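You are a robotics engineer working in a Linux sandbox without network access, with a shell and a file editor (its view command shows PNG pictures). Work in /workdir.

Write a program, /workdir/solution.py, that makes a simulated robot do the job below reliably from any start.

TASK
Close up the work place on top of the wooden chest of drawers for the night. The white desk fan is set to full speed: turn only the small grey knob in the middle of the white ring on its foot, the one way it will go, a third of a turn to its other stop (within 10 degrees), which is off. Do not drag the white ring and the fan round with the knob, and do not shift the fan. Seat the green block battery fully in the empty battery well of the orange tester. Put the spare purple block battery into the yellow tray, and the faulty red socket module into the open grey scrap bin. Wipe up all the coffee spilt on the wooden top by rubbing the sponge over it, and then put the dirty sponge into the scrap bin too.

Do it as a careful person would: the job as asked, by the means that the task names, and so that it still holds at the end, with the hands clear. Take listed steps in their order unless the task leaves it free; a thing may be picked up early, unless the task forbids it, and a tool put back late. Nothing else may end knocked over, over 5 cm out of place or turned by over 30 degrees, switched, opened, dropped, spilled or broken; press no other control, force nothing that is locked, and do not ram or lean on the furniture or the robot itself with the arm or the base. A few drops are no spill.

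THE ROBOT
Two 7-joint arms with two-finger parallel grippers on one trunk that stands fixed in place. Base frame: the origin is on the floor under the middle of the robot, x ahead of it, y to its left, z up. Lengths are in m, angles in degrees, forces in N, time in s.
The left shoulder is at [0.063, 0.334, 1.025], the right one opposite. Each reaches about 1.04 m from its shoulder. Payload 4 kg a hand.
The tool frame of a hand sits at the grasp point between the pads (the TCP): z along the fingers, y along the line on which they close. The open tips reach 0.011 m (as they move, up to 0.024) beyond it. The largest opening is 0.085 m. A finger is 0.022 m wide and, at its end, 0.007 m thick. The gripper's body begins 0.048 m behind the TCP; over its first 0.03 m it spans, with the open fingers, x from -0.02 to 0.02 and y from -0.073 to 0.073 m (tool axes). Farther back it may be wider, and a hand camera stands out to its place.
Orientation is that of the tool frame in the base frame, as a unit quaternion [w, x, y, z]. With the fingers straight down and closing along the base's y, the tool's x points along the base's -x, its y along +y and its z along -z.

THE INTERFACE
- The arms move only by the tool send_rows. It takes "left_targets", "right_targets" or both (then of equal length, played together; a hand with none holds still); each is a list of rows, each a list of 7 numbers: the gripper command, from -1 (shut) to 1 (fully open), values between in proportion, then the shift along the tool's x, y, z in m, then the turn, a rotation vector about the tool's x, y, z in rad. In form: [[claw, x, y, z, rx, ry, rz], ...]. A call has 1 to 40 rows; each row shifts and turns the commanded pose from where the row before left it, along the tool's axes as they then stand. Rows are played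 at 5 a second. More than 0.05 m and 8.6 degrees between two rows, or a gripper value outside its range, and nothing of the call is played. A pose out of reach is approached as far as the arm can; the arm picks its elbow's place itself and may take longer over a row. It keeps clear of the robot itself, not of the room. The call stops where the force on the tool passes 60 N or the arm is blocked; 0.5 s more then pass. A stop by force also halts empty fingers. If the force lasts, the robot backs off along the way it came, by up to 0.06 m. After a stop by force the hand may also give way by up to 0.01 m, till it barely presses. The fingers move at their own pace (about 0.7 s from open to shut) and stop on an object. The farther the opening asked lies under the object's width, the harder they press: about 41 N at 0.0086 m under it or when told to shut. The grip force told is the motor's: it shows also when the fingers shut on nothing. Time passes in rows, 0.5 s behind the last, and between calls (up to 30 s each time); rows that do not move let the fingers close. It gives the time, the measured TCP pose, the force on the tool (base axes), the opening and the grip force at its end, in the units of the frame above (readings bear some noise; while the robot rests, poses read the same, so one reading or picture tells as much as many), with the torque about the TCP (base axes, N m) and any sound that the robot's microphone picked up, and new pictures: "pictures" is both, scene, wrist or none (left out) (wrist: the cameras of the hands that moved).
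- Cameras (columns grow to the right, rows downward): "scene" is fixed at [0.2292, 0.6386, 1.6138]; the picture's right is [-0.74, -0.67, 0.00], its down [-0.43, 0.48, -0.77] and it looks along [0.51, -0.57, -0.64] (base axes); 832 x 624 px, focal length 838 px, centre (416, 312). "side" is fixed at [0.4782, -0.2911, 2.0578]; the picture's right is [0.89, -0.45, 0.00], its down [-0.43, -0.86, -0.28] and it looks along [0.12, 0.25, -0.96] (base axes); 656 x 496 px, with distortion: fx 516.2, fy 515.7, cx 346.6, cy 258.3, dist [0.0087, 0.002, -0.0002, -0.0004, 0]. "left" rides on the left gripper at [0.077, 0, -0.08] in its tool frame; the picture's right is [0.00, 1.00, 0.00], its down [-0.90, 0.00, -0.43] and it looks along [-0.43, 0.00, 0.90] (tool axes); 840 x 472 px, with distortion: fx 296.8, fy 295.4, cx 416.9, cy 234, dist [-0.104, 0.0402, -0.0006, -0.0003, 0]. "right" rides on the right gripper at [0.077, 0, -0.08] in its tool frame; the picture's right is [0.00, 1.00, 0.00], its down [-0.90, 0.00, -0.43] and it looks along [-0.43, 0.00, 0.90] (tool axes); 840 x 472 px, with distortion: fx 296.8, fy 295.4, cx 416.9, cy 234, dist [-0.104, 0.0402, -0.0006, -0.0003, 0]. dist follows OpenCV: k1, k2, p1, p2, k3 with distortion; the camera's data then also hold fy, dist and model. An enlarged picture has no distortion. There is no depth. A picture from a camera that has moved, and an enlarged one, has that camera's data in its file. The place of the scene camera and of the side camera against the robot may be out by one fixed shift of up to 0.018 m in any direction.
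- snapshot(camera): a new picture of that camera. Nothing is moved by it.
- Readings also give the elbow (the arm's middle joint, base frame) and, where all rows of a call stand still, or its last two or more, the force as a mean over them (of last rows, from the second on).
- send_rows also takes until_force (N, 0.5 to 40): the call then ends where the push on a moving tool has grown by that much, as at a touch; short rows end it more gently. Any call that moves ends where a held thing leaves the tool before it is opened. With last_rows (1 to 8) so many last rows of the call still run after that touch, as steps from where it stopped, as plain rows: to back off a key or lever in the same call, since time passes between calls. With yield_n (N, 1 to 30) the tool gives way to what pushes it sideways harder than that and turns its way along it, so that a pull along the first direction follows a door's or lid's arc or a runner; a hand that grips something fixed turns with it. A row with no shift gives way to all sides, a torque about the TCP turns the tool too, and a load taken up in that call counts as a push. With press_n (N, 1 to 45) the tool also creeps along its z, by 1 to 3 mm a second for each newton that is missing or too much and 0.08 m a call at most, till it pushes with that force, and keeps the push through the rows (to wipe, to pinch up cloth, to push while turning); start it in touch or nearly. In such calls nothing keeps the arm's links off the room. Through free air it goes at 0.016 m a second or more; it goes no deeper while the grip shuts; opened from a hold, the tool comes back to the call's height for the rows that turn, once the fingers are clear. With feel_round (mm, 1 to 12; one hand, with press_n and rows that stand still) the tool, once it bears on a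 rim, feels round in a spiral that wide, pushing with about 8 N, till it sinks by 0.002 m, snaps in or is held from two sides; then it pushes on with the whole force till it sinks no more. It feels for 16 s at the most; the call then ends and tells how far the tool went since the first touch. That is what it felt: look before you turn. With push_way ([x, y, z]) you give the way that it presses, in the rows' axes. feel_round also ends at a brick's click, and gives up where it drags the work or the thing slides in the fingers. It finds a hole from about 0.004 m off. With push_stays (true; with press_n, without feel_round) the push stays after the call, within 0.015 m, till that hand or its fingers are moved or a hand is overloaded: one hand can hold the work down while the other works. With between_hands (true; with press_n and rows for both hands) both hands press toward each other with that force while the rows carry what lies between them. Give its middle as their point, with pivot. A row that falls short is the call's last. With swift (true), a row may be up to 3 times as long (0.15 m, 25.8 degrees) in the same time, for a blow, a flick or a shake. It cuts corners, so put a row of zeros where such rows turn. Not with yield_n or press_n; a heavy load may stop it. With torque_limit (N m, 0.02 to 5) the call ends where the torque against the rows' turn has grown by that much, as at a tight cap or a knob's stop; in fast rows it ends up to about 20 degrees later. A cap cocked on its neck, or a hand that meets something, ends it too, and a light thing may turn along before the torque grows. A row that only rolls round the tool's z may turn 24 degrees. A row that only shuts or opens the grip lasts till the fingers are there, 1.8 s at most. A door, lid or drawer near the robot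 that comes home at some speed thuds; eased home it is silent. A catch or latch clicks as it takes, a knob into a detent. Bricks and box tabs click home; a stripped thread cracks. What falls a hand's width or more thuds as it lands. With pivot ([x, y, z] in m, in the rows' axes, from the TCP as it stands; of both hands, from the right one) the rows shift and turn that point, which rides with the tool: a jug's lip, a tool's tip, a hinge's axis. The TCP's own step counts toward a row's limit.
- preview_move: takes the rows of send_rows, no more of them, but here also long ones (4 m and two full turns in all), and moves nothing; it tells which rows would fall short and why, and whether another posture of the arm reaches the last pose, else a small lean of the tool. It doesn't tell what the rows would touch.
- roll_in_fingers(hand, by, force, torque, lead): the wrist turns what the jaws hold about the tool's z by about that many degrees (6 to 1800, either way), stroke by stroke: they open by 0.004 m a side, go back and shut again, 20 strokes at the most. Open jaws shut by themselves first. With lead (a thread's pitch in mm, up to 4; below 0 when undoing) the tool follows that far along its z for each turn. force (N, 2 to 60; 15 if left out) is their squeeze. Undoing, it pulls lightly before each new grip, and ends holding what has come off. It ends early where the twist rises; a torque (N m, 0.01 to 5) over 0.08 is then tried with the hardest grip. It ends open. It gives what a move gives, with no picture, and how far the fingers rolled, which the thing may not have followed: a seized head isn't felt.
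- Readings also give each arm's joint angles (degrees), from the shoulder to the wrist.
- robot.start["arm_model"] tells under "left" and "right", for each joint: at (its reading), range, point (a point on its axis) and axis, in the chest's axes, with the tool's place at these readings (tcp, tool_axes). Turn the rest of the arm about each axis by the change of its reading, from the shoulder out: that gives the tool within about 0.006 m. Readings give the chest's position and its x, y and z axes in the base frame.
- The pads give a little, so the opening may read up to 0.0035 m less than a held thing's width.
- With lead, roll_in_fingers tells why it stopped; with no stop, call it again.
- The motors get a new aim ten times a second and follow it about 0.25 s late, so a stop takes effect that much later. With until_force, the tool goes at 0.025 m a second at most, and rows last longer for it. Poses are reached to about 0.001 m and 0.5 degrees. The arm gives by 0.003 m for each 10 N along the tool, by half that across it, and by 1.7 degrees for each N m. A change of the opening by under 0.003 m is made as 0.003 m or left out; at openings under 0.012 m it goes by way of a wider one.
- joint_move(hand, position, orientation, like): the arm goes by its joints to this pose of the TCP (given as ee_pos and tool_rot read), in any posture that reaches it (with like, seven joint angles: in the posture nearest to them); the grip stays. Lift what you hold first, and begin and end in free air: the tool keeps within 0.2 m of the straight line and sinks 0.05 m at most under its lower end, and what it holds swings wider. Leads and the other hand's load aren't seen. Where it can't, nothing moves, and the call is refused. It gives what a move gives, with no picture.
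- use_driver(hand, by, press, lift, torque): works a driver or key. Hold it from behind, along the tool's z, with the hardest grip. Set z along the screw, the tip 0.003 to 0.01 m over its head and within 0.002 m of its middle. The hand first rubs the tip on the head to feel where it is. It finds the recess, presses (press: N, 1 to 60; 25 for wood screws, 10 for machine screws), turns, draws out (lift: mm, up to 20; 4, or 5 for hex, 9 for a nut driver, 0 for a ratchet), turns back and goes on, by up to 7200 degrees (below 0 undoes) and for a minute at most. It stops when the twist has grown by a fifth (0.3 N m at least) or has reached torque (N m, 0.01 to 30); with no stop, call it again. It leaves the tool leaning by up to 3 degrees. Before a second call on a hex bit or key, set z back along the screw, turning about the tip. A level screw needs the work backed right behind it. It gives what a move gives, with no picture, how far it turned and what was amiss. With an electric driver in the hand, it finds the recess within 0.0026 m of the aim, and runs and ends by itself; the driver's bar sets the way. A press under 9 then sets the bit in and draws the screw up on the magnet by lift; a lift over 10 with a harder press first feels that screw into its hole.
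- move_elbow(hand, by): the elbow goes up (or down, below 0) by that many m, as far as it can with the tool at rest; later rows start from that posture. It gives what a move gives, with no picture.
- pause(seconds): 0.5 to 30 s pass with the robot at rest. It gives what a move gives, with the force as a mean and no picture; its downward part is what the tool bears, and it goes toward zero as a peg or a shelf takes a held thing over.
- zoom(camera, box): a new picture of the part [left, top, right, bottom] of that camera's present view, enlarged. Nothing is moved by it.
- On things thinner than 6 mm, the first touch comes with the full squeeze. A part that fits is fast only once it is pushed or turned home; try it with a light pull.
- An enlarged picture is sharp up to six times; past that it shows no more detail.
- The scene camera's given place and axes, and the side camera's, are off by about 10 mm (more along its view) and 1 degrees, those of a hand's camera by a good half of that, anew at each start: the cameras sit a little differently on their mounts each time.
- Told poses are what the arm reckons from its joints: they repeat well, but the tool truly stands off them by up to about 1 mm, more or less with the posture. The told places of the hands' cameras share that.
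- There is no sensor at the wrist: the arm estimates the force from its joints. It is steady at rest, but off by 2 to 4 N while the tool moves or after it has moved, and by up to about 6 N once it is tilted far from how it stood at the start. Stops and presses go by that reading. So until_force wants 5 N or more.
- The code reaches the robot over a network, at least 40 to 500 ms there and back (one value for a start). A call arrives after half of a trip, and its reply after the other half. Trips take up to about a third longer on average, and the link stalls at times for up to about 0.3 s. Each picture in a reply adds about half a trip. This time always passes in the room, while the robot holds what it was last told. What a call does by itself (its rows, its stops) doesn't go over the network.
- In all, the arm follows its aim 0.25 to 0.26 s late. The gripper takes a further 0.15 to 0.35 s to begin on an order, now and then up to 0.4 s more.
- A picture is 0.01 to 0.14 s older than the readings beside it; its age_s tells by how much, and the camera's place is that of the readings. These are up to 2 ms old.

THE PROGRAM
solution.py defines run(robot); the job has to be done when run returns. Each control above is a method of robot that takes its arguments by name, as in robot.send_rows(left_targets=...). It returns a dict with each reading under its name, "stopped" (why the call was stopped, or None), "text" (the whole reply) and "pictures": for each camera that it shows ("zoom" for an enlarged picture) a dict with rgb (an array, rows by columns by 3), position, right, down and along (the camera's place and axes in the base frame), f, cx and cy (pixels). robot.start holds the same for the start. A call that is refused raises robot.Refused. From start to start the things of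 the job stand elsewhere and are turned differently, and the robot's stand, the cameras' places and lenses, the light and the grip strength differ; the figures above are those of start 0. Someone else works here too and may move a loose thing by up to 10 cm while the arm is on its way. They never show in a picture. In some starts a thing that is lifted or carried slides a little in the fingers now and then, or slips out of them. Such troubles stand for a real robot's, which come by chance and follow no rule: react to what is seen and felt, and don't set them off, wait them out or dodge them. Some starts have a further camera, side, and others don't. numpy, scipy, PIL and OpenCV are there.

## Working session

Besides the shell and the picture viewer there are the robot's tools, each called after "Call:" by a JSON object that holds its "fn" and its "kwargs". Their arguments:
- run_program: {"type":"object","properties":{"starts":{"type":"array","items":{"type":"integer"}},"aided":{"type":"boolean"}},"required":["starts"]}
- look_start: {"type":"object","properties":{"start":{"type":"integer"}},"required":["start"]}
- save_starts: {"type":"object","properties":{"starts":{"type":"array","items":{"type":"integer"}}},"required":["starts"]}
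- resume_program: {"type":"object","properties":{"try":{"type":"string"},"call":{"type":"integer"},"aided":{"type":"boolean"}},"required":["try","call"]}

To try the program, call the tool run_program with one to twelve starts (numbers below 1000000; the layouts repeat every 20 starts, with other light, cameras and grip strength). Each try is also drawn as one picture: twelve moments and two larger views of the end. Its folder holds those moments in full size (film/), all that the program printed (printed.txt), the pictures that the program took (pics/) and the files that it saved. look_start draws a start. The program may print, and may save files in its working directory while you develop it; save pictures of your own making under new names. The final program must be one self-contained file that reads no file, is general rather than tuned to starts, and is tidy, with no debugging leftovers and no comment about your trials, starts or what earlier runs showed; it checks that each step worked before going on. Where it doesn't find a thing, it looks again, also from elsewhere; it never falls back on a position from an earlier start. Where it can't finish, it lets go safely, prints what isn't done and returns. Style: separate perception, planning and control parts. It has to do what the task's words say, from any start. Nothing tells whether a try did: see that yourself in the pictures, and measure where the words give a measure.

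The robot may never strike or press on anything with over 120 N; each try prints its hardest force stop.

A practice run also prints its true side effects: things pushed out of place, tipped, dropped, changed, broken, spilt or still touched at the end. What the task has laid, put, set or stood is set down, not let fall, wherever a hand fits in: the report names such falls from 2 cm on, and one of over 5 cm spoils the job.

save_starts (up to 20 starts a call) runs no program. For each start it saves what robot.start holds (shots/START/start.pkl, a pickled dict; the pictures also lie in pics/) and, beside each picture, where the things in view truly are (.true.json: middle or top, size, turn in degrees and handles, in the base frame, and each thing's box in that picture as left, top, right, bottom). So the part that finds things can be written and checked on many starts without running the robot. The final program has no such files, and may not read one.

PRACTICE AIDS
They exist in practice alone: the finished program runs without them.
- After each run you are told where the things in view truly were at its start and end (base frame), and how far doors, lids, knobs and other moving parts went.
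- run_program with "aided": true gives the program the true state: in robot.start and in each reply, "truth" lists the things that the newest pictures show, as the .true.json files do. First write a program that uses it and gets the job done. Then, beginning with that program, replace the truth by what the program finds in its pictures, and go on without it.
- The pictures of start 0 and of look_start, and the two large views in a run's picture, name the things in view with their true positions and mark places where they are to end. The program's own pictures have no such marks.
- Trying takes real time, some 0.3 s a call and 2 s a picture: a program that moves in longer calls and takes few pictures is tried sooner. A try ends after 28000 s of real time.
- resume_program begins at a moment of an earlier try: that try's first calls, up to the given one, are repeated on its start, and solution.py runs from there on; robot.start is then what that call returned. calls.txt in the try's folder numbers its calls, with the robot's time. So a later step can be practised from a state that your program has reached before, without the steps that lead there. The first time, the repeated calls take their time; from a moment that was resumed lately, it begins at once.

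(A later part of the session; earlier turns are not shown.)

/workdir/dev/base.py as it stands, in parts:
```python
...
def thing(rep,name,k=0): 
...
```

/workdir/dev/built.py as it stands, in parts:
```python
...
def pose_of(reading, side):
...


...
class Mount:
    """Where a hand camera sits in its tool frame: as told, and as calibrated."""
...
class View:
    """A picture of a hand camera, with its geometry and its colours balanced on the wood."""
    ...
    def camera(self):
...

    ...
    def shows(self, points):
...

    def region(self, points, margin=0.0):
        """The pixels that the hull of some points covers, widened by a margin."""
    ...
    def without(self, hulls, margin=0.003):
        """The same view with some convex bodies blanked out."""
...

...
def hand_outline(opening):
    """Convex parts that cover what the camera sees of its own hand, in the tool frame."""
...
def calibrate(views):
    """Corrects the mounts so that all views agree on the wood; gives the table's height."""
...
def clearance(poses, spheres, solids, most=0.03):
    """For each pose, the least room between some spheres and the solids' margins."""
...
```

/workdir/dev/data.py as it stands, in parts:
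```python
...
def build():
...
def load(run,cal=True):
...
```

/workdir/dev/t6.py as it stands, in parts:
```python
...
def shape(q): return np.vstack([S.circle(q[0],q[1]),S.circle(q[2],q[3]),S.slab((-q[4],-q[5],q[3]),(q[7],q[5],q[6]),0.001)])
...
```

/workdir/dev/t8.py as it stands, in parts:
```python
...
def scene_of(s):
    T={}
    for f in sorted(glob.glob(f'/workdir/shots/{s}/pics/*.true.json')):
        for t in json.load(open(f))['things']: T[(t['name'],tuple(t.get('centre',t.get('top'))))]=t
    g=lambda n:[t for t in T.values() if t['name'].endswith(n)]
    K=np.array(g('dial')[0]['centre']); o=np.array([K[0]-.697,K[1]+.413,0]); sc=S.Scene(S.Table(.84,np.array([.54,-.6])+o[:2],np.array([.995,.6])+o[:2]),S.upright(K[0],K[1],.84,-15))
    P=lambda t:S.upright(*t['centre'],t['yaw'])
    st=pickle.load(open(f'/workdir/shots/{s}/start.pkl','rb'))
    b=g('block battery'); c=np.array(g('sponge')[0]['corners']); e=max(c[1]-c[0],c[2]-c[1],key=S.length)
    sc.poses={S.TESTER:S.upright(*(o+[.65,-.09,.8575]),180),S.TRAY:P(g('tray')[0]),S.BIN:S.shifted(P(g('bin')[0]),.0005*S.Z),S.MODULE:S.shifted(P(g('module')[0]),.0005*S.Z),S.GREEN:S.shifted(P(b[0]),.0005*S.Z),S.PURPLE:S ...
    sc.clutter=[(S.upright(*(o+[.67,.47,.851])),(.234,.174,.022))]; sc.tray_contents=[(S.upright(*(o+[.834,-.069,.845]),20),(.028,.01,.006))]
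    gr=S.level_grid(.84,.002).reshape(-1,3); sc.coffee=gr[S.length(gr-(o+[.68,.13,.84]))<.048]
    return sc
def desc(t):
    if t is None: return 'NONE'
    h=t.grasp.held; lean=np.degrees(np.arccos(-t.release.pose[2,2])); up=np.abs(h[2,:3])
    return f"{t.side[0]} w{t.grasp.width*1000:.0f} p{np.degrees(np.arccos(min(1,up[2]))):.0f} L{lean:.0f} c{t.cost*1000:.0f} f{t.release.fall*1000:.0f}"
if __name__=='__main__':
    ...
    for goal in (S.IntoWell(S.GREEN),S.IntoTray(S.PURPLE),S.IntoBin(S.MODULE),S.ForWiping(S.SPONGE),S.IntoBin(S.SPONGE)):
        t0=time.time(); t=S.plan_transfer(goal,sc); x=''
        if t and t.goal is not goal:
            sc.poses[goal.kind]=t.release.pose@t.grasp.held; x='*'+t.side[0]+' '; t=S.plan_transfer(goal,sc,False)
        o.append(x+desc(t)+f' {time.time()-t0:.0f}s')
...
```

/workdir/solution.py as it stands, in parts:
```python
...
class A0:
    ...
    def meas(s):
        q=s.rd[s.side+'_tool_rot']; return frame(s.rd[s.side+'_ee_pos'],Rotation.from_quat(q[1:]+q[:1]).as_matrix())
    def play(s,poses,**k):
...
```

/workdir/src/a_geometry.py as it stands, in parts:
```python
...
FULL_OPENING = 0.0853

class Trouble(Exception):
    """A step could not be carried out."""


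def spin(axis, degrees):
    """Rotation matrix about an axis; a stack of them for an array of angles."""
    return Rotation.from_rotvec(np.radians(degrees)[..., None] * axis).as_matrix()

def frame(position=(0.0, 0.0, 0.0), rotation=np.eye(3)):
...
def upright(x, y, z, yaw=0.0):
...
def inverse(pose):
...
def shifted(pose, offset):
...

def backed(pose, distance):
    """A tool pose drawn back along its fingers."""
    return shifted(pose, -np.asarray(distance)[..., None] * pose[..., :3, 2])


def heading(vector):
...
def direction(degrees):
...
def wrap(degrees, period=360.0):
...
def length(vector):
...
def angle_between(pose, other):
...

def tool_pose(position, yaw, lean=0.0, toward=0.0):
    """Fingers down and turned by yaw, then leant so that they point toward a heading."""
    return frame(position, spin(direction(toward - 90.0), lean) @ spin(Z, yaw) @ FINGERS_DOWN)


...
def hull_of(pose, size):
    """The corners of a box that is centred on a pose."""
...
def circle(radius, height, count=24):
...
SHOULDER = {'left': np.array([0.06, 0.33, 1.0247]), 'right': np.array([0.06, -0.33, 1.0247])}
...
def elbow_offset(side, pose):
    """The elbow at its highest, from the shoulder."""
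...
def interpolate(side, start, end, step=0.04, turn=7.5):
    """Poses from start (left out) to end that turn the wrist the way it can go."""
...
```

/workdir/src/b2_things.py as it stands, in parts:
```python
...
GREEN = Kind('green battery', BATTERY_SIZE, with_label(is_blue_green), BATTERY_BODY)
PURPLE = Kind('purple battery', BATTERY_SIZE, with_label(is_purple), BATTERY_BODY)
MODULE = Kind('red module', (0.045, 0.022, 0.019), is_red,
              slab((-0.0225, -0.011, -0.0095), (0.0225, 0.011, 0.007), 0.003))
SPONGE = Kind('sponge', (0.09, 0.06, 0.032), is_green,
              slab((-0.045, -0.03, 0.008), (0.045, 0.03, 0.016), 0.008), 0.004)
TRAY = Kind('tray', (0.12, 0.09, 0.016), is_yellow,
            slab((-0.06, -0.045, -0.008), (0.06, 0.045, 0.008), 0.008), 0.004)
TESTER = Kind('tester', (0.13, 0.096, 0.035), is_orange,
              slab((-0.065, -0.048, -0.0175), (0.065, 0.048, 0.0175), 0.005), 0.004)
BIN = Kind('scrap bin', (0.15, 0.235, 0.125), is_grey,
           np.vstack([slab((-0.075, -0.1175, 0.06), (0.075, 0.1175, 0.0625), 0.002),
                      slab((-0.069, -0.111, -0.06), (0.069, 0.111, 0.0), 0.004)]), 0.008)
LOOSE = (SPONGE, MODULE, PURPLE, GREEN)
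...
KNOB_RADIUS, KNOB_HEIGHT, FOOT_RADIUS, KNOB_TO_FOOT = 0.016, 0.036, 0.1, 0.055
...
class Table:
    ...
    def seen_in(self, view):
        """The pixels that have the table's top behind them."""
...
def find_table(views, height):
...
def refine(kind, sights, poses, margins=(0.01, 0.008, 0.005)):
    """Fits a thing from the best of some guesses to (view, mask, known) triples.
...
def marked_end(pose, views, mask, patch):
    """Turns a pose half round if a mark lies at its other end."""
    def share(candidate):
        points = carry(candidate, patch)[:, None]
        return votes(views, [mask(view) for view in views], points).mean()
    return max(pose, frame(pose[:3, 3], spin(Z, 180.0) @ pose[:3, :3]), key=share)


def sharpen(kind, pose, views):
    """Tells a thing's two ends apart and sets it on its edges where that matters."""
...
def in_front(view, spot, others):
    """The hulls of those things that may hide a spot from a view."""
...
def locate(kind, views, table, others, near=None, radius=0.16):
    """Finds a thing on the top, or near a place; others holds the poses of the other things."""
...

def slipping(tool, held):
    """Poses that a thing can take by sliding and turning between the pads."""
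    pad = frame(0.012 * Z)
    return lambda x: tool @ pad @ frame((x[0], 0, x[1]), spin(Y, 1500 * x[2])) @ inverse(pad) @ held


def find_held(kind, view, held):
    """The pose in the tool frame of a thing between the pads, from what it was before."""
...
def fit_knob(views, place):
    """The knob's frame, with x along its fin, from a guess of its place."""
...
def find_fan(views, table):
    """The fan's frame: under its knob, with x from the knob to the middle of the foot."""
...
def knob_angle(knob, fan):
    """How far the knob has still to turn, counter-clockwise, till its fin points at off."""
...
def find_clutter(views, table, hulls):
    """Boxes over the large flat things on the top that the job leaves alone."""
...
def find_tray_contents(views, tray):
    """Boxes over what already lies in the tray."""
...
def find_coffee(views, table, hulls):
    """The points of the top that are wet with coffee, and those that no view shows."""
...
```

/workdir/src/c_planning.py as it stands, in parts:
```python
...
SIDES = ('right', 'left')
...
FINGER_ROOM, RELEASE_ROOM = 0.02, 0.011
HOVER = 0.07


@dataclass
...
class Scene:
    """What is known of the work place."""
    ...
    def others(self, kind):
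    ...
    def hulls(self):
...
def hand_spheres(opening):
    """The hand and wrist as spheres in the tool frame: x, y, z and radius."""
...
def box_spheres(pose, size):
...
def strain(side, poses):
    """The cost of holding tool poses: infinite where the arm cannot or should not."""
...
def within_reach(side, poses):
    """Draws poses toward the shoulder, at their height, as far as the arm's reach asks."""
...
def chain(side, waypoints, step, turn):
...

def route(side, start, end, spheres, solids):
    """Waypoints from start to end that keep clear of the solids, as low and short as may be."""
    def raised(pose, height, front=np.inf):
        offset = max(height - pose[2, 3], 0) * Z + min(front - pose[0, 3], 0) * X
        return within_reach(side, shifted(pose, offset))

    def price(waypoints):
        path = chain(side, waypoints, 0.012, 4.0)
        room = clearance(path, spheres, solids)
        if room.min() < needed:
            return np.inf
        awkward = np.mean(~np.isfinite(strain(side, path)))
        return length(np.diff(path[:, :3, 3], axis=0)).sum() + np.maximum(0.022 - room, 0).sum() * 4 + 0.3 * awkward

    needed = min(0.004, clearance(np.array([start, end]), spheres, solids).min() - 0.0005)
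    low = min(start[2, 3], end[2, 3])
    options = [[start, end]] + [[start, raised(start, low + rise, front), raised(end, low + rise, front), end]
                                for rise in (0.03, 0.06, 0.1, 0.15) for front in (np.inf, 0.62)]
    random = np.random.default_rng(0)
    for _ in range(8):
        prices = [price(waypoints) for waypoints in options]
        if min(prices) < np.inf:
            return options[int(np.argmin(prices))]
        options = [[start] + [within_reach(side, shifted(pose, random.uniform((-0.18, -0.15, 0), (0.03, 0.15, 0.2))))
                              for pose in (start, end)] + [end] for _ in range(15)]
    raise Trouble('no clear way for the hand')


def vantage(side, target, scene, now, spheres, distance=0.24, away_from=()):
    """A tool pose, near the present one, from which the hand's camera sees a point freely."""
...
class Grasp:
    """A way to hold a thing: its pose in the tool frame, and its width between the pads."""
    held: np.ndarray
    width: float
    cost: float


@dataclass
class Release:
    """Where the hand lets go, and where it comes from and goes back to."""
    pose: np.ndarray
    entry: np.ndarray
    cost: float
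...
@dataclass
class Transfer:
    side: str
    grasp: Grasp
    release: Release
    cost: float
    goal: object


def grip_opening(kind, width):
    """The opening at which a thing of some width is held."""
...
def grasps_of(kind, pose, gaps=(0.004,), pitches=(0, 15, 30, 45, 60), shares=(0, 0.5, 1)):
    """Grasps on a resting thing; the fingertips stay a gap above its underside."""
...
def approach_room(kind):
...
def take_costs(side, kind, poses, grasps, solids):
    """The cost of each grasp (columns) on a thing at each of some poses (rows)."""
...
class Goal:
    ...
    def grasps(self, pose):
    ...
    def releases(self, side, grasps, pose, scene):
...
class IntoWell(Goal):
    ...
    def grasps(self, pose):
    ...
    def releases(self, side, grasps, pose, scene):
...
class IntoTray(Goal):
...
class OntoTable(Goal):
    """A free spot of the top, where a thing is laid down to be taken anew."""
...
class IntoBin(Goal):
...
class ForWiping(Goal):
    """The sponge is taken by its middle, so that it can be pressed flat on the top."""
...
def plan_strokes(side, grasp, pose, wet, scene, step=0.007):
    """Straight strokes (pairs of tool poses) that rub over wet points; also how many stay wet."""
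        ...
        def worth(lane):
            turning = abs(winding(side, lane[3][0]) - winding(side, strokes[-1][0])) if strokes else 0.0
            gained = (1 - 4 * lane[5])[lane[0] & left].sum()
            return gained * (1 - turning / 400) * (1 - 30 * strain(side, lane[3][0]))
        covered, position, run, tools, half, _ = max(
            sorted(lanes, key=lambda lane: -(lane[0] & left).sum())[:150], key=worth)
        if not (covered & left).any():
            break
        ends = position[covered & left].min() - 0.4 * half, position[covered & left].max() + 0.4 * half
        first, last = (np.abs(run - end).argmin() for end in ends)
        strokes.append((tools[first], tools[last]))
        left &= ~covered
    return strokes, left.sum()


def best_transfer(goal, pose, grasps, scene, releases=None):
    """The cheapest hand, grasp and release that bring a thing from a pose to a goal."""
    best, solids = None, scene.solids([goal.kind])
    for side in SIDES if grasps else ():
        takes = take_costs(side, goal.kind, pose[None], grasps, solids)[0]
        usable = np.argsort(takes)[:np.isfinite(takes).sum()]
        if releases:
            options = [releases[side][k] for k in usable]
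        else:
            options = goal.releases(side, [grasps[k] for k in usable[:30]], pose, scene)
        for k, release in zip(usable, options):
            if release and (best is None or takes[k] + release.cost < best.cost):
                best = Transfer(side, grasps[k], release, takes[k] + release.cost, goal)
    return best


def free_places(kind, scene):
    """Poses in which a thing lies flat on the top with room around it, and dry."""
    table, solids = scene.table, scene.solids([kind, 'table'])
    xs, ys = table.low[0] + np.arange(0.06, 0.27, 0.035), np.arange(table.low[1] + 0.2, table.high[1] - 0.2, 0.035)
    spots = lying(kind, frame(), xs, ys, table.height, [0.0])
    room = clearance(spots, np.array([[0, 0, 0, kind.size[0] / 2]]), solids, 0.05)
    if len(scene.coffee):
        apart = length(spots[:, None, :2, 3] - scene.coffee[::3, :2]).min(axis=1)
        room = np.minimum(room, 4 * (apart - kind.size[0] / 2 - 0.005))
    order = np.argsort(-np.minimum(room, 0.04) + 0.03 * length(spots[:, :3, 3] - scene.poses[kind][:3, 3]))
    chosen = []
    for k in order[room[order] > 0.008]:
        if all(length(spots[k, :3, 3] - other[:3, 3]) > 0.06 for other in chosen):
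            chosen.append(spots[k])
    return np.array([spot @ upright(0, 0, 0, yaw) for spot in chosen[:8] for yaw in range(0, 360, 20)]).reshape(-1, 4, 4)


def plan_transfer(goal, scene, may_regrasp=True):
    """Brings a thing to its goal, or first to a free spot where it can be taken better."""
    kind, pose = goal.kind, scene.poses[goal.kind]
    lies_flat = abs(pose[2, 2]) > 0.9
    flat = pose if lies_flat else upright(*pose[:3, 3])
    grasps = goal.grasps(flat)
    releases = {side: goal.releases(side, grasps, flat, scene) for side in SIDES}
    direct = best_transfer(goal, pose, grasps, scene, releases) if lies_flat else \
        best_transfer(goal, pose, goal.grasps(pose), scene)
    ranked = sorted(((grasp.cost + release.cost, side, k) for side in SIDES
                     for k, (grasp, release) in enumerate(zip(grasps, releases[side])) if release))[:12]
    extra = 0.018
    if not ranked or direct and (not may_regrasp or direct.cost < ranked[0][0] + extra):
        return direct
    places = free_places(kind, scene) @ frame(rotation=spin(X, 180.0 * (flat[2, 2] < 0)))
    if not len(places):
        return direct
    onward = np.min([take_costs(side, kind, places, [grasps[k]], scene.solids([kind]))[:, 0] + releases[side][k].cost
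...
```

View /workdir/view/m.png

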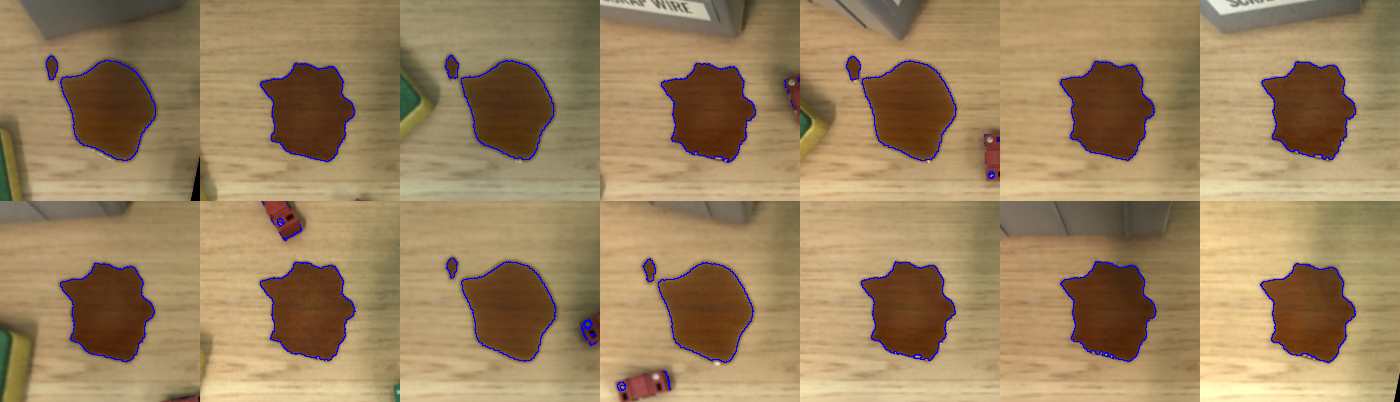

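```bash
cd /workdir; python3 - <<'E'
import pickle,numpy as np
P=np.array([[pickle.load(open(f'shots/{s}/start.pkl','rb'))[h+'_ee_pos'] for h in('left','right')] for s in range(20)]); print(P.min(0),P.max(0))
print({tuple(pickle.load(open(f'shots/{s}/start.pkl','rb'))[h+'_tool_rot']) for h in('left','right') for s in range(20)})
p='src/c_planning.py'; s=open(p).read()
s=s.replace('''    held: np.ndarray
    width: float
    cost: float
''','''    held: np.ndarray
    width: float
    cost: float
    side: str = None
    skew: float = 0.0

    def tool(self, pose):
        """Where the hand takes a thing; closing turns the thing by the skew."""
        return turned(pose, self.skew) @ inverse(self.held)
''')
s=s.replace('''class Transfer:
    side: str
    grasp: Grasp
    release: Release
    cost: float
    goal: object
''','''class Transfer:
    grasp: Grasp
    release: Release
    goal: object

    @property
    def cost(self):
        return self.grasp.cost + self.release.cost
''')
a=s.index("def best_transfer("); b=s.index("def free_places(")
s=s[:a]+'''def ways_to_take(kind, pose, grasps, scene):
    """The grasps that either hand can make on a resting thing, the cheapest first."""
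    ways, solids = [], scene.solids([kind])
    for skews in ([0], (-12, 12), (-24, 24)) if grasps else ():
        for side, skew in itertools.product(SIDES, skews):
            costs = take_costs(side, kind, turned(pose, skew)[None], grasps, solids)[0] + 4e-4 * abs(skew)
            ways += [replace(grasp, cost=cost, side=side, skew=skew) for grasp, cost in zip(grasps, costs) if cost < np.inf]
        if ways:
            break
    return sorted(ways, key=lambda grasp: grasp.cost)


def transfers(goal, grasps, pose, scene):
    """How each of some grasps brings a thing to a goal, the cheapest first."""
    found = []
    for side in SIDES:
        own = [grasp for grasp in grasps if grasp.side == side]
        found += [Transfer(grasp, release, goal)
                  for grasp, release in zip(own, goal.releases(side, own, pose, scene) if own else ()) if release]
    return sorted(found, key=lambda transfer: transfer.cost)


'''+s[b:]
s=s.replace("def free_places(kind, scene):","def free_places(kind, near, scene):").replace("spots[:, :3, 3] - scene.poses[kind][:3, 3]","spots[:, :3, 3] - near")
a=s.index("def plan_transfer(")
s=s[:a]+'''def plan_transfer(goal, pose, scene, holding=None, may_regrasp=True):
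    """Brings a thing to its goal, or first to a free spot where it can be taken better.

    pose tells how the thing rests, or rested before it was taken with the grasp in holding.
    """
    def options(grasps):
        return [replace(holding, cost=0.0)] if holding else ways_to_take(kind, pose, grasps, scene)

    kind = goal.kind
    direct = transfers(goal, options(goal.grasps(pose)), pose, scene)[:1]
    if direct and (not may_regrasp or direct[0].cost < REGRASP_COST):
        return direct[0]
    flat = pose if abs(pose[2, 2]) > 0.9 else upright(*pose[:3, 3])
    ideal = transfers(goal, [replace(grasp, side=side) for grasp in goal.grasps(flat) for side in SIDES], flat, scene)[:12]
    places = free_places(kind, pose[:3, 3], scene) @ frame(rotation=spin(X, 180.0 * (flat[2, 2] < 0)))
    staged = []
    if ideal and len(places):
        onward = np.min([take_costs(way.grasp.side, kind, places, [way.grasp], scene.solids([kind]))[:, 0]
                         + way.release.cost for way in ideal], axis=0)
        staged = transfers(OntoTable(kind, places, onward + REGRASP_COST),
                           options(grasps_of(kind, pose, (0.004, 0.008)))[:40], pose, scene)
    return min(direct + staged, key=lambda transfer: transfer.cost, default=None)
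'''
s=s.replace("HOVER = 0.07\n","HOVER = 0.07\nREGRASP_COST = 0.018\n")
s=s.replace("return gained * (1 - turning / 400) * (1 - 30 * strain(side, lane[3][0]))","return gained * (1 - turning / 400) * (1 - min(30 * strain(side, lane[3][0]), 0.5))")
s=s.replace("position[covered & left].min() - 0.4 * half, position[covered & left].max() + 0.4 * half","position[covered & left].min() - 1.2 * half, position[covered & left].max() + 1.2 * half")
s=s.replace('''def route(side, start, end, spheres, solids):
    """Waypoints from start to end that keep clear of the solids, as low and short as may be."""''','''def route(side, start, end, spheres, solids, beyond=-np.inf):
    """Waypoints from start to end that keep clear of the solids, as low and short as may be.

    The hand would rather stay beyond an x, so that what it holds stays over the top.
    """''')
s=s.replace("awkward = np.mean(~np.isfinite(strain(side, path)))","awkward = np.mean(~np.isfinite(strain(side, path)) | (path[:, 0, 3] < beyond))")
open(p,'w').write(s)
p='src/a_geometry.py'; s=open(p).read()
s=s.replace('''def backed(''','''def turned(pose, yaw):
    """A pose turned on the spot about the vertical."""
    return frame(pose[..., :3, 3], spin(Z, yaw) @ pose[..., :3, :3])


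def backed(''')
s=s.replace('''def tool_pose(''','''def differ(pose, other, distance, angle):
    return length(pose[:3, 3] - other[:3, 3]) > distance or angle_between(pose, other) > angle


def tool_pose(''')
s=s.replace('''class Trouble(Exception):
    """A step could not be carried out."""
''','''class Trouble(Exception):
    """A step could not be carried out."""


class Slipped(Trouble):
    """A thing has left the fingers before they were opened."""
''')
open(p,'w').write(s)
p='src/b2_things.py'; s=open(p).read()
s=s.replace("frame(pose[:3, 3], spin(Z, 180.0) @ pose[:3, :3])","turned(pose, 180.0)")
s=s.replace('''def slipping(''','''def relocate(kind, views, table, others, pose):
    """Finds a thing that is expected in a pose; one whose ends are alike keeps its sense."""
    spot = pose[:3, 3]
    known = [table.seen_in(view) | (kind is BIN) for view in views]
    sights = [(view.without(in_front(view, spot, others)), kind.colour(view), where) for view, where in zip(views, known)]
    found, misfit = refine(kind, sights, [pose], (0.008, 0.005))
    if misfit < kind.tolerance / 2:
        found = sharpen(kind, found, views)
    else:
        found = locate(kind, views, table, others, spot)
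    if found is None or kind in (GREEN, TESTER, BIN):
        return found
    return min(found, turned(found, 180.0), key=lambda option: angle_between(option, pose))


def share_seen(kind, view, points):
    """How much of a convex body's place in a view has a thing's colour, if it shows the place."""
    place = view.region(points)
    if view.shows(points).mean() < 0.7 or (place & (view.open > 0)).sum() < 60:
        return None
    return kind.colour(view)[place & (view.open > 0)].mean()


def slipping(''')
open(p,'w').write(s)
E
cat > src/d_control.py <<'E'


# ======================================================================================
# Control
# ======================================================================================

MOST_ROWS = 40
SQUEEZE = 0.008
GUARD = 10.0


class Arm:
    """One arm with its gripper and its camera."""

    def __init__(self, robot, side, readings):
        self.robot, self.side, self.readings = robot, side, readings
        self.mount = Mount(robot.start, side)
        self.aim, self.asked = self.pose, FULL_OPENING
        self.load, self.grasp = None, None

    @property
    def pose(self):
        return pose_of(self.readings, self.side)

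    @property
    def opening(self):
        return self.readings[self.side + '_gripper_width']

    @property
    def gripping(self):
        return self.readings[self.side + '_grip_force'] > 1.5

    def spheres(self):
        hand = np.vstack([hand_spheres(width) for width in (self.opening, max(self.asked, 0.0))])
        return np.vstack([hand, box_spheres(self.grasp.held, self.load.size)]) if self.load else hand

    def play(self, poses, **options):
        """Plays tool poses as rows; tells whether the arm was stopped on the way."""
        claw = np.clip(2 * self.asked / FULL_OPENING - 1, -1, 1)
        for first in range(0, len(poses), MOST_ROWS):
            part = np.array(poses[first:first + MOST_ROWS])
            steps = inverse(np.vstack([self.aim[None], part[:-1]])) @ part
            turns = Rotation.from_matrix(steps[:, :3, :3]).as_rotvec()
            rows = np.column_stack([np.full(len(part), claw), steps[:, :3, 3], turns]).tolist()
            reply = self.robot.send_rows(**{self.side + '_targets': rows}, **options)
            self.readings.update(reply)
            self.aim = self.pose if reply['stopped'] else part[-1]
            if self.load and not self.gripping:
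                kind, self.load = self.load, None
                raise Slipped(f'the {kind.name} slipped out of the fingers')
            if reply['stopped']:
                return True
        return False

    def move(self, end, step=0.02):
        """A straight move where nothing should be touched."""
        if self.play(interpolate(self.side, self.aim, end, step)):
            raise Trouble('the hand was stopped on its way')

    def feel(self, end, force=GUARD):
        """A slow straight move that ends at a touch; tells whether there was one."""
        return self.play(interpolate(self.side, self.aim, end, 0.004, 2.0), until_force=force)

    def travel(self, end, scene):
        """A move through the air round whatever is in the way."""
        beyond = scene.table.low[0] + 0.04 if self.load else -np.inf
        waypoints = route(self.side, self.aim, end, self.spheres(), scene.solids([self.load]), beyond)
        self.follow(waypoints[1:])

    def follow(self, waypoints):
        poses = [self.aim]
        for waypoint in waypoints:
            if differ(poses[-1], waypoint, 0.0005, 0.3):
                poses += [*chain(self.side, [poses[-1], waypoint], 0.03 if self.load else 0.04, 7.0), waypoint]
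        if self.play(poses[1:] or poses):
            raise Trouble('the hand was stopped on its way')
        self.straighten(waypoints[-1])

    def straighten(self, target):
        """Brings the elbow back up and the tool onto its target."""
        wanted = SHOULDER[self.side] + elbow_offset(self.side, self.pose)
        if length(wanted - self.readings[self.side + '_elbow']) > 0.08:
            self.readings.update(self.robot.move_elbow(hand=self.side, by=0.3))
            self.aim = self.pose
        for _ in range(3):
            if not differ(self.pose, target, 0.0012, 0.7):
                return
            self.aim = self.pose
            self.move(target)
        if differ(self.pose, target, 0.004, 2.0):
            raise Trouble('the hand does not reach its place')

    def set_opening(self, width):
        self.asked = min(width, FULL_OPENING)
        self.play([self.aim])

    def close_on(self, kind, grasp):
        """Closes the fingers; tells whether they hold something as wide as the thing."""
        expected = grip_opening(kind, grasp.width)
        self.set_opening(expected if kind is SPONGE else expected - SQUEEZE)
        if self.gripping and -0.006 < self.opening - expected < 0.004:
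            self.load, self.grasp = kind, grasp
        return self.load is not None

    def let_go(self, room=RELEASE_ROOM):
        self.load = None
        self.set_opening(self.grasp.width + room)

    def hidden(self):
        return hand_outline(self.opening)

    def look(self):
        picture = self.robot.snapshot(camera=self.side)['pictures'][self.side]
        return View(picture, self.pose[:3, 3], self.mount, self.hidden())

    def zoom(self, view, points):
        """An enlarged picture of some points of the present view."""
        pixels, size = view.pixels(points), np.array(view.open.shape[::-1])
        half = np.minimum(np.maximum(np.ptp(pixels, axis=0) / 2 + 12, (70, 40)), size / 2)
        middle = np.clip((pixels.min(axis=0) + pixels.max(axis=0)) / 2, half, size - half)
        box = [int(value) for value in (*(middle - half), *(middle + half))]
        picture = self.robot.zoom(camera=self.side, box=box)['pictures']['zoom']
        return View(picture, self.pose[:3, 3], self.mount, self.hidden(), view.gains)
E
cat > src/e_job.py <<'E'


# ======================================================================================
# The job
# ======================================================================================

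PARK = {'left': tool_pose((0.46, 0.42, 1.15), 180, 15), 'right': tool_pose((0.46, -0.42, 1.15), 180, 15)}
LOOKOUTS = {'left': [tool_pose((0.56, 0.12, 1.14), 180, 30), tool_pose((0.62, 0.12, 1.06), 80, 10),
                     tool_pose((0.76, 0.16, 1.14), 180, 42), tool_pose((0.66, 0.22, 1.06), 265, 22)],
            'right': [tool_pose((0.56, -0.12, 1.14), 180, 30), tool_pose((0.62, -0.02, 1.04), 100, 10),
                      tool_pose((0.66, -0.10, 1.04), 265, 20), tool_pose((0.53, -0.33, 1.02), 215, 20)]}
ATTEMPTS = 6


class Job:
    def __init__(self, robot):
        readings = dict(robot.start)
        self.arms = {side: Arm(robot, side, readings) for side in SIDES}
        self.scene, self.lost = None, set()
        self.rested = None

    # ---- Looking ----

    def survey(self):
        """Calibrates the hand cameras and finds everything on the top."""
        views = []
        for arm in self.arms.values():
            arm.follow([PARK[arm.side]])
        for side, lookouts in LOOKOUTS.items():
            arm = self.use(side)
            for lookout in lookouts:
                arm.follow([lookout])
                views.append(arm.look())
        scene = Scene(find_table(views, calibrate(views)))
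        scene.fan = find_fan(views, scene.table)
        for kind in (BIN, TESTER, TRAY) + LOOSE:
            pose = locate(kind, views, scene.table, scene.poses)
            if pose is not None:
                scene.poses[kind] = pose
        scene.clutter = find_clutter(views, scene.table, scene.hulls())
        scene.coffee = spill(find_coffee(views, scene.table, scene.hulls())[0])
        if TRAY in scene.poses:
            scene.tray_contents = find_tray_contents(views, scene.poses[TRAY])
        self.scene = scene

    def use(self, side):
        """Parks the other arm and gives this one."""
        for arm in self.arms.values():
            if arm.side != side:
                self.park(arm)
        return self.arms[side]

    def park(self, arm):
        if differ(arm.aim, PARK[arm.side], 0.01, 5.0):
            if self.scene:
                arm.travel(PARK[arm.side], self.scene)
            else:
                arm.follow([PARK[arm.side]])

    def look_at(self, point, distance=0.24, away_from=()):
        """A view of a point by the hand that holds something, or else by the better placed one."""
        arms = [arm for arm in self.arms.values() if arm.load] or list(self.arms.values())
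        options = []
        for arm in arms:
            pose, cost = vantage(arm.side, point, self.scene, arm.aim, arm.spheres(), distance, away_from)
            options.append((cost + 0.006 * (not differ(arm.aim, PARK[arm.side], 0.01, 5.0)), arm.side, pose))
        _, side, pose = min(options, key=lambda option: option[0])
        if pose is None:
            return None
        arm = self.use(side)
        arm.travel(pose, self.scene)
        return self.unloaded(arm, arm.look())

    @staticmethod
    def unloaded(arm, view):
        """A view without the thing in the hand."""
        return view.without([hull_of(view.tool @ arm.grasp.held, arm.load.size)], 0.004) if arm.load else view

    def search(self, kind, near=None):
        """Looks for a thing from several sides around a place, and then all over the top."""
        scene, table = self.scene, self.scene.table
        scene.poses.pop(kind, None)
        middle = (table.low + table.high) / 2
        everywhere = [np.array([middle[0] + x, middle[1] + y, table.height])
                      for y in (0.0, -0.22, 0.22, 0.42) for x in (-0.1, 0.1)]
        views = []
        for point in ([] if near is None else [np.append(near[:2], table.height)] * 2) + everywhere:
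            view = self.look_at(point, 0.3, [view.eye for view in views])
            views += [view] if view else []
            pose = locate(kind, views, table, scene.poses) if view else None
            if pose is not None:
                scene.poses[kind] = pose
                return
        raise Trouble(f'the {kind.name} was not found')

    def need(self, kind):
        if kind not in self.scene.poses:
            self.search(kind)
        return self.scene.poses[kind]

    def update(self, kind, views):
        """Finds a thing anew in views that should show it; tells whether they do."""
        scene = self.scene
        pose = relocate(kind, views, scene.table, scene.others(kind), scene.poses[kind])
        if pose is not None:
            scene.poses[kind] = pose
        return pose is not None

    # ---- The fan ----

    def switch_fan_off(self):
        scene = self.scene
        if scene.fan is None:
            raise Trouble('the fan was not found')
        arm = self.use('right')
        centre = scene.fan[:3, 3] + KNOB_HEIGHT * Z
        azimuth = heading(centre - SHOULDER[arm.side])
        gate = tool_pose(centre - 0.16 * direction(azimuth) + 0.137 * Z, azimuth + 180, 25, azimuth)

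        def at_knob(way, back=0.0):
            return backed(tool_pose(centre + 0.017 * Z, way + 180, 68, way), 0.012 + back)

        arm.travel(gate, scene)
        for _ in range(5):
            arm.follow([at_knob(azimuth, 0.08)])
            arm.set_opening(FULL_OPENING)
            knob = fit_knob([arm.zoom(arm.look(), circle(0.03, 0.0) + centre)], centre)
            if knob is None:
                raise Trouble('the knob was not found')
            centre = knob[:3, 3]
            left = knob_angle(knob, scene.fan)
            say('knob', centre, left, heading(knob[:, 0]), heading(scene.fan[:, 0]))
            if _:
                break
            arm.set_opening(0.055)
            for end in (15, 12):
                arm.follow([at_knob(-45, 0.05)])
                arm.move(at_knob(-45), 0.01)
                arm.set_opening(0.030)
                arm.play([at_knob(way) for way in np.linspace(-45, end, 21)[1:]])
                arm.set_opening(0.055)
                arm.move(backed(arm.aim, 0.05))
        arm.follow([gate])

    # ---- Taking and laying down ----

    def take(self, goal, may_regrasp=True):
        """Picks a thing up for a goal; gives the arm and the transfer."""
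        kind, scene = goal.kind, self.scene
        for _ in range(ATTEMPTS):
            pose = self.need(kind)
            transfer = plan_transfer(goal, pose, scene, None, may_regrasp)
            if transfer is None:
                raise Trouble(f'no way was found to take the {kind.name}')
            grasp = transfer.grasp
            say('plan', kind.name, describe(transfer))
            arm = self.use(grasp.side)
            if self.approach(arm, kind, grasp) and arm.close_on(kind, replace(grasp, held=self.held(arm, kind, grasp))):
                self.rested = scene.poses.pop(kind)
                arm.move(shifted(arm.aim, 0.012 * Z), 0.006)
                arm.move(within_reach(arm.side, backed(arm.aim, 0.03)), 0.01)
                return arm, transfer
            arm.set_opening(grasp.width + approach_room(kind))
            self.withdraw(arm)
            if not self.update(kind, [arm.look()]):
                self.search(kind, scene.poses[kind][:3, 3])
        raise Trouble(f'the {kind.name} could not be taken')

    def held(self, arm, kind, grasp):
        """The pose that a thing will have in the tool frame once the fingers have centred it."""
        held = inverse(arm.pose) @ self.scene.poses[kind]
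        return frame(held[:3, 3] * (1, 0, 1), grasp.held[:3, :3])

    def withdraw(self, arm):
        """Draws the hand back along its fingers till it is clear of the things on the top."""
        low = self.scene.table.height + 0.085 - arm.aim[2, 3]
        if low > 0:
            arm.move(within_reach(arm.side, backed(arm.aim, min(low / -arm.aim[2, 2], 0.08))))

    def approach(self, arm, kind, grasp):
        """Brings the open fingers round a thing, looking on the way; fails if it has been moved."""
        planned = self.scene.poses[kind]
        arm.asked = min(grasp.width + approach_room(kind), FULL_OPENING)
        arm.travel(within_reach(arm.side, backed(grasp.tool(planned), HOVER)), self.scene)
        for back in (0.03, 0.0, None):
            view = arm.look()
            found = self.update(kind, [view])
            say('seen', kind.name, back, found, versus(kind, self.scene.poses[kind]))
            if not found or differ(self.scene.poses[kind], planned, 0.006, 8.0):
                return False
            if back is None:
                return not differ(arm.pose, grasp.tool(self.scene.poses[kind]), 0.004, 6.0)
            target = backed(grasp.tool(self.scene.poses[kind]), back)
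            if back:
                arm.move(target)
            elif arm.feel(target):
                return False

    def deliver(self, arm, goal, transfer):
        """Lets go of the thing in the hand; tells whether that was at its goal."""
        kind, scene = goal.kind, self.scene
        for _ in range(ATTEMPTS):
            container = transfer.goal.container
            before = scene.poses.get(container)
            arm.travel(transfer.release.entry, scene)
            view = arm.look()
            held = find_held(kind, view, arm.grasp.held)
            say('held', kind.name, None if held is None else delta(held, arm.grasp.held), 'true', true_held(arm))
            if container:
                found = self.update(container, [self.unloaded(arm, view)])
                say('container', container.name, found, delta(scene.poses[container], before), versus(container, scene.poses[container]))
                if container is BIN:
                    scene.poses[container] = before
            if container is TESTER:
                transfer = plan_transfer(goal, self.rested, scene, arm.grasp)
                arm.follow([transfer.release.entry])
            break
        release = transfer.release
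        touched = arm.feel(release.pose)
        say('release', touched, delta(arm.pose, release.pose), 'true', true_low(kind))
        scene.poses[kind] = arm.pose @ arm.grasp.held
        arm.let_go(0.006 if container is TESTER else RELEASE_ROOM)
        arm.move(release.entry, 0.015)
        view = arm.look()
        say('after', true_low(kind))
        if container is None:
            scene.poses[kind] = release.pose @ transfer.grasp.held
        if container is BIN:
            del scene.poses[kind]
        return transfer.goal is goal

    def bring(self, goal):
        regrasps = 0
        for _ in range(ATTEMPTS):
            self.need(goal.container)
            arm = next((arm for arm in self.arms.values() if arm.load is goal.kind), None)
            try:
                if arm:
                    transfer = plan_transfer(goal, self.rested, self.scene, arm.grasp)
                    say('plan on', describe(transfer))
                else:
                    arm, transfer = self.take(goal, regrasps < 1)
                if self.deliver(arm, goal, transfer):
                    return
                regrasps += 1
            except Slipped as slip:
                say('SLIP', slip, true_low(goal.kind))
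                self.recover(goal.kind)
        raise Trouble(f'the {goal.kind.name} kept slipping')

    def recover(self, kind):
        arm = next(arm for arm in self.arms.values() if differ(arm.aim, PARK[arm.side], 0.01, 5.0))
        near = arm.pose[:3, 3]
        arm.set_opening(arm.grasp.width + RELEASE_ROOM)
        self.withdraw(arm)
        self.search(kind, near)

    # ---- The steps ----

    def seat_battery(self):
        self.bring(IntoWell(GREEN))

    def store_spare(self):
        self.bring(IntoTray(PURPLE))

    def scrap_module(self):
        self.bring(IntoBin(MODULE))

    def wipe(self):
        scene = self.scene
        arm = None
        for _ in range(4):
            middle = scene.coffee.mean(axis=0)
            if arm is None:
                try:
                    arm, _ = self.take(ForWiping(SPONGE))
                except Slipped:
                    self.recover(SPONGE)
                    continue
            try:
                strokes, left = plan_strokes(arm.side, arm.grasp, self.rested, scene.coffee[::2], scene)
                say('strokes', len(strokes), left)
                for start, end in strokes:
                    arm.travel(shifted(start, 0.025 * Z), scene)
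                    touched = arm.feel(shifted(start, -0.004 * Z), 12.0)
                    say('press', touched, arm.pose[2, 3] - start[2, 3], arm.readings[arm.side + '_wrist_force'])
                    start, end = (shifted(pose, (arm.aim[2, 3] - pose[2, 3]) * Z) for pose in (start, end))
                    arm.move(end, 0.015)
                    arm.move(start, 0.015)
                    arm.move(shifted(start, 0.03 * Z))
                views = [self.look_at(middle, 0.24)]
                views += [self.look_at(middle, 0.24, [views[0].eye])]
                patches, unseen = find_coffee(views, scene.table, scene.hulls())
                patches = [patch for patch in patches if length(patch.mean(axis=0) - middle) < 0.12]
                say('coffee left', [(len(patch), patch.mean(axis=0).round(3)) for patch in patches], (length(unseen - middle) < 0.07).sum())
                scene.coffee = np.vstack([np.zeros((0, 3))] + patches)
                if not patches:
                    return
            except Slipped as slip:
                say('SLIP', slip, true_low(SPONGE))
                self.recover(SPONGE)
                arm = None

    def scrap_sponge(self):
        self.bring(IntoBin(SPONGE))


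def spill(patches):
    """The wet points of the large patches and of the drops near them."""
    large = [patch for patch in patches if len(patch) > 100]
    return np.vstack([np.zeros((0, 3))] + [patch for patch in patches if any(
        length(other - patch.mean(axis=0)).min() < 0.08 for other in large)])


def run(robot):
    job = Job(robot)
    job.survey()
    for step in (job.switch_fan_off, job.seat_battery, job.store_spare, job.scrap_module, job.wipe, job.scrap_sponge):
        say('=====', step.__name__)
        try:
            step()
        except (Trouble, robot.Refused) as trouble:
            print('Not done:', step.__name__, trouble)
    for arm in job.arms.values():
        job.park(arm)
E
cat > dev/tail.py <<'E'


# ---------------- DEV TAIL ----------------
import pickle, time, traceback
np.set_printoptions(suppress=True, linewidth=200, precision=4)
LOG = open('log.txt', 'w'); TRUTH = {}; PICS = []; NOW = {}
def say(*a): print(f"[{NOW.get('clock',0):.0f}|{NOW.get('n',0)}]", *a, file=LOG, flush=True)
def note_truth(rep):
    for t in rep.get('truth') or []:
        if 'centre' in t: TRUTH.setdefault(t['name'], {})
    for n in {t['name'] for t in rep.get('truth') or [] if 'centre' in t}:
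        TRUTH[n] = [t for t in rep['truth'] if t['name'] == n and 'centre' in t]
TN = {'green battery':'block battery','purple battery':'block battery','red module':'socket module','sponge':'sponge','tray':'parts tray','scrap bin':'scrap bin'}
def truth_of(kind, p):
    ts = [t for n, l in TRUTH.items() for t in l if n == TN.get(kind.name) or (kind is TESTER and n.endswith('tester'))]
    return min(ts, key=lambda t: length(np.array(t['centre']) - p), default=None)
def tyaw(t):
    if 'yaw' in t: return t['yaw']
    c = np.array(t['corners']); return heading(max(c[1]-c[0], c[2]-c[1], key=length))
def versus(kind, pose):
    t = truth_of(kind, pose[:3, 3])
    if t is None: return pose[:3, 3].round(3), round(float(heading(pose[:, 0])))
    return 'err', ((pose[:3, 3] - t['centre']) * 1000).round(1), round(float(wrap(heading(pose[:, 0]) - tyaw(t), 180)), 1), 'tilt', t.get('tilt')
def delta(a, b):
    return ((a[:3, 3] - b[:3, 3]) * 1000).round(1), np.degrees(Rotation.from_matrix(a[:3, :3] @ b[:3, :3].T).as_rotvec()).round(1)
def true_held(arm):
    p = arm.pose @ arm.grasp.held; t = truth_of(arm.load, p[:3, 3])
    if t is None: return None
    return ((np.array(t['centre']) - p[:3, 3]) @ arm.pose[:3, :3] * 1000).round(1), 'tilt', t.get('tilt'), round(float(np.degrees(np.arccos(min(1, abs(p[2, 2]))))))
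def true_low(kind):
    if not NOW.get('aided'): return ''
    a = NOW['job'].arms[NOW['side']]; note_truth(NOW['robot'].r.snapshot(camera=a.side)); NOW['n'] += 1
    t = truth_of(kind, a.pose[:3, 3])
    return t and {k: t[k] for k in t if k in ('centre', 'tilt', 'yaw', 'foot_top_z', 'top_z')}
def describe(t):
    if t is None: return 'NONE'
    h = t.grasp.held
    return f"{type(t.goal).__name__} {t.grasp.side} w{t.grasp.width*1000:.0f} p{np.degrees(np.arccos(min(1,abs(h[2,2])))):.0f} sk{t.grasp.skew} L{np.degrees(np.arccos(-t.release.pose[2,2])):.0f} c{t.cost*1000:.0f} f{t.release.fall*1000:.0f} at {t.release.pose[:3,3].round(3)}"
class Spy:
    def __init__(s, r): s.r = r; s.start = r.start; s.Refused = r.Refused
    def __getattr__(s, name):
        def call(**k):
            NOW['n'] = NOW.get('n', 0) + 1
            rep = getattr(s.r, name)(**k); NOW['clock'] = rep.get('clock', NOW.get('clock', 0)); note_truth(rep)
            h = k.get('hand') or k.get('camera') or ('left' if 'left_targets' in k else 'right'); NOW['side'] = h
            if name not in ('snapshot', 'zoom'):
                snd = [w for w in ('click', 'thud', 'crack') if w in rep['text']]
                say('   .', name[:4], h[0], len(k.get(h + '_targets', [])), np.round(rep[h + '_ee_pos'], 4), np.round(rep[h + '_joint angles']).astype(int), rep[h + '_wrist_force'], rep[h + '_gripper_width'], rep[h + '_grip_force'], 'STOP ' + rep['stopped'] if rep['stopped'] else '', *snd)
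            return rep
        return call
_View = View.__init__
def _vinit(s, picture, position, mount, hidden, gains=None):
    _View(s, picture, position, mount, hidden, gains); s.n = NOW.get('n')
    j = NOW['job']; a = [a for a in j.arms.values() if a.mount is mount][0]
    PICS.append(dict(n=s.n, side=a.side, pic={**picture, 'rgb': cv2.imencode('.png', picture['rgb'])[1]}, pos=position, w=a.opening, gains=gains, load=a.load and a.load.name, held=a.load and a.grasp.held,
                     poses={k.name: p for k, p in j.scene.poses.items()} if j.scene else None, truth={k: list(v) for k, v in TRUTH.items()}))
View.__init__ = _vinit
_Job = Job.__init__
def _jinit(s, robot): NOW['job'] = s; _Job(s, robot)
Job.__init__ = _jinit
_run = run
def run(robot):
    NOW['robot'] = Spy(robot); NOW['aided'] = 'truth' in robot.start; note_truth(robot.start); t0 = time.time(); c0 = time.process_time()
    try: _run(NOW['robot'])
    except Exception: say(traceback.format_exc()); print(traceback.format_exc()[-600:])
    j = NOW['job']; sc = j.scene; say('real', round(time.time() - t0), 'cpu', round(time.process_time() - c0))
    pickle.dump(dict(pics=PICS, start={**robot.start, 'pictures': {h: {**robot.start['pictures'][h], 'rgb': None} for h in SIDES}}, mounts={h: a.mount.pose for h, a in j.arms.items()},
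                     scene=sc and dict(table=vars(sc.table), fan=sc.fan, clutter=sc.clutter, tray_contents=sc.tray_contents)), open('log.pkl', 'wb'))
E
cat > dev/make.sh <<'E'
#!/bin/bash
cd /workdir
if [ "$1" = final ]; then cat src/*.py | grep -v '^\s*say(' > solution.py; else cat src/*.py dev/tail.py $1 > solution.py; fi
python3 -c "import ast;ast.parse(open('solution.py').read())" && python3 -m pyflakes solution.py 2>/dev/null; wc -l solution.py
E
chmod +x dev/make.sh; dev/make.sh
```

```text
[[ 0.333   0.0661  1.1556]
 [ 0.2776 -0.6043  1.1559]] [[ 0.4243  0.177   1.2147]
 [ 0.4175 -0.1076  1.2304]]
{(0.0, 0.001, 1.0, 0.0), (0.0, 0.0, 1.0, 0.0), (-0.001, -0.001, 1.0, 0.001), (-0.002, -0.001, 1.0, -0.001), (0.0, -0.001, 1.0, 0.0), (0.0, -0.001, 1.0, 0.001), (0.001, -0.003, 1.0, 0.0), (0.0, 0.0, 1.0, -0.001), (-0.001, 0.001, 1.0, 0.001), (0.001, 0.0, 1.0, -0.001), (0.001, 0.001, 1.0, 0.0), (-0.001, 0.002, 1.0, 0.001)}
1985 solution.py
```

```bash
cd /workdir; python3 - <<'E'
p='dev/t8.py'; s=open(p).read()
s=s.replace('t.side[0]','t.grasp.side[0]').replace("S.plan_transfer(goal,sc)","S.plan_transfer(goal,sc.poses[goal.kind],sc)").replace("S.plan_transfer(goal,sc,False)","S.plan_transfer(goal,sc.poses[goal.kind],sc,None,False)")
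open(p,'w').write(s)
E
cat > dev/t13.py <<'E'
from t8 import *
for s in (0,1,5,6):
    sc=scene_of(s); sp=S.hand_spheres(0.0853); o=[]
    for side,L in S.LOOKOUTS.items():
        W=[S.PARK[side]]+L+[S.PARK[side]]
        for a,b in zip(W,W[1:]):
            path=S.chain(side,[a,b],0.01,3)
            o.append(f"{S.clearance(path,sp,sc.solids(),0.1).min()*1000:.0f}/{np.isinf(S.strain(side,path)).sum()}")
    print(s,*o)
    t0=time.time()
    for side in S.SIDES:
        for p in ([.67,.13,.84],[.9,.2,.84],[.6,-.35,.84],[.93,-.2,.84]):
            v,c=S.vantage(side,np.array(p),sc,S.PARK[side],sp,0.3)
            print('  ',side,p,None if v is None else (v[:3,3].round(2),round(c,3),len(S.route(side,S.PARK[side],v,sp,sc.solids())))) if s==0 else 0
    print(time.time()-t0)
E
python3 dev/t13.py; python3 dev/t8.py 19 0
```

```text
0 100/27 100/0 100/0 100/0 100/12 100/27 100/0 100/0 72/0 100/16
   right [0.67, 0.13, 0.84] (array([0.61, 0.08, 1.05]), np.float64(0.01), 2)
   right [0.9, 0.2, 0.84] (array([0.76, 0.11, 0.98]), np.float64(0.015), 2)
   right [0.6, -0.35, 0.84] (array([ 0.53, -0.37,  1.05]), np.float64(0.01), 4)
   right [0.93, -0.2, 0.84] (array([ 0.81, -0.17,  1.02]), np.float64(0.012), 4)
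   left [0.67, 0.13, 0.84] (array([0.61, 0.18, 1.05]), np.float64(0.01), 2)
   left [0.9, 0.2, 0.84] (array([0.78, 0.22, 1.02]), np.float64(0.011), 2)
   left [0.6, -0.35, 0.84] (array([ 0.52, -0.25,  1.02]), np.float64(0.011), 2)
   left [0.93, -0.2, 0.84] (array([ 0.79, -0.11,  0.98]), np.float64(0.015), 2)
0.3794829845428467
1 99/27 100/0 100/0 100/0 95/12 100/27 100/0 100/0 97/0 100/16
0.17567682266235352
5 100/27 100/0 100/0 100/0 100/12 99/27 100/0 97/0 48/0 93/16
0.2067718505859375
6 100/27 100/0 100/0 100/0 100/12 100/27 100/0 100/0 100/0 100/16
0.1840052604675293
19 r w26 p7 L7 c5 f0 0s | r w26 p30 L30 c9 f0 0s | l w22 p45 L29 c45 f27 1s | l w60 p0 L0 c6 f0 1s | *l l w60 p60 L38 c41 f36 2s
0 r w26 p7 L7 c5 f0 0s | *r r w26 p30 L30 c8 f0 1s | l w22 p15 L31 c14 f9 1s | l w60 p0 L0 c6 f0 1s | l w60 p30 L26 c28 f25 2s
```

```bash
cd /workdir; sed -i "s/^PARK = .*/PARK = {'left': tool_pose((0.49, 0.42, 1.11), 180), 'right': tool_pose((0.49, -0.40, 1.11), 180)}/" src/e_job.py; python3 dev/t13.py | grep -v '^  '; dev/make.sh
```

```text
0 100/0 100/0 100/0 100/0 100/0 77/0 100/0 100/0 72/0 76/0
0.34996867179870605
1 74/0 100/0 100/0 100/0 67/0 90/0 100/0 100/0 97/0 88/0
0.16829800605773926
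5 100/0 100/0 100/0 100/0 100/0 67/0 100/0 97/0 48/0 65/0
0.18751931190490723
6 100/0 100/0 100/0 100/0 100/0 100/0 100/0 100/0 100/0 100/0
0.1690692901611328
1985 solution.py
```

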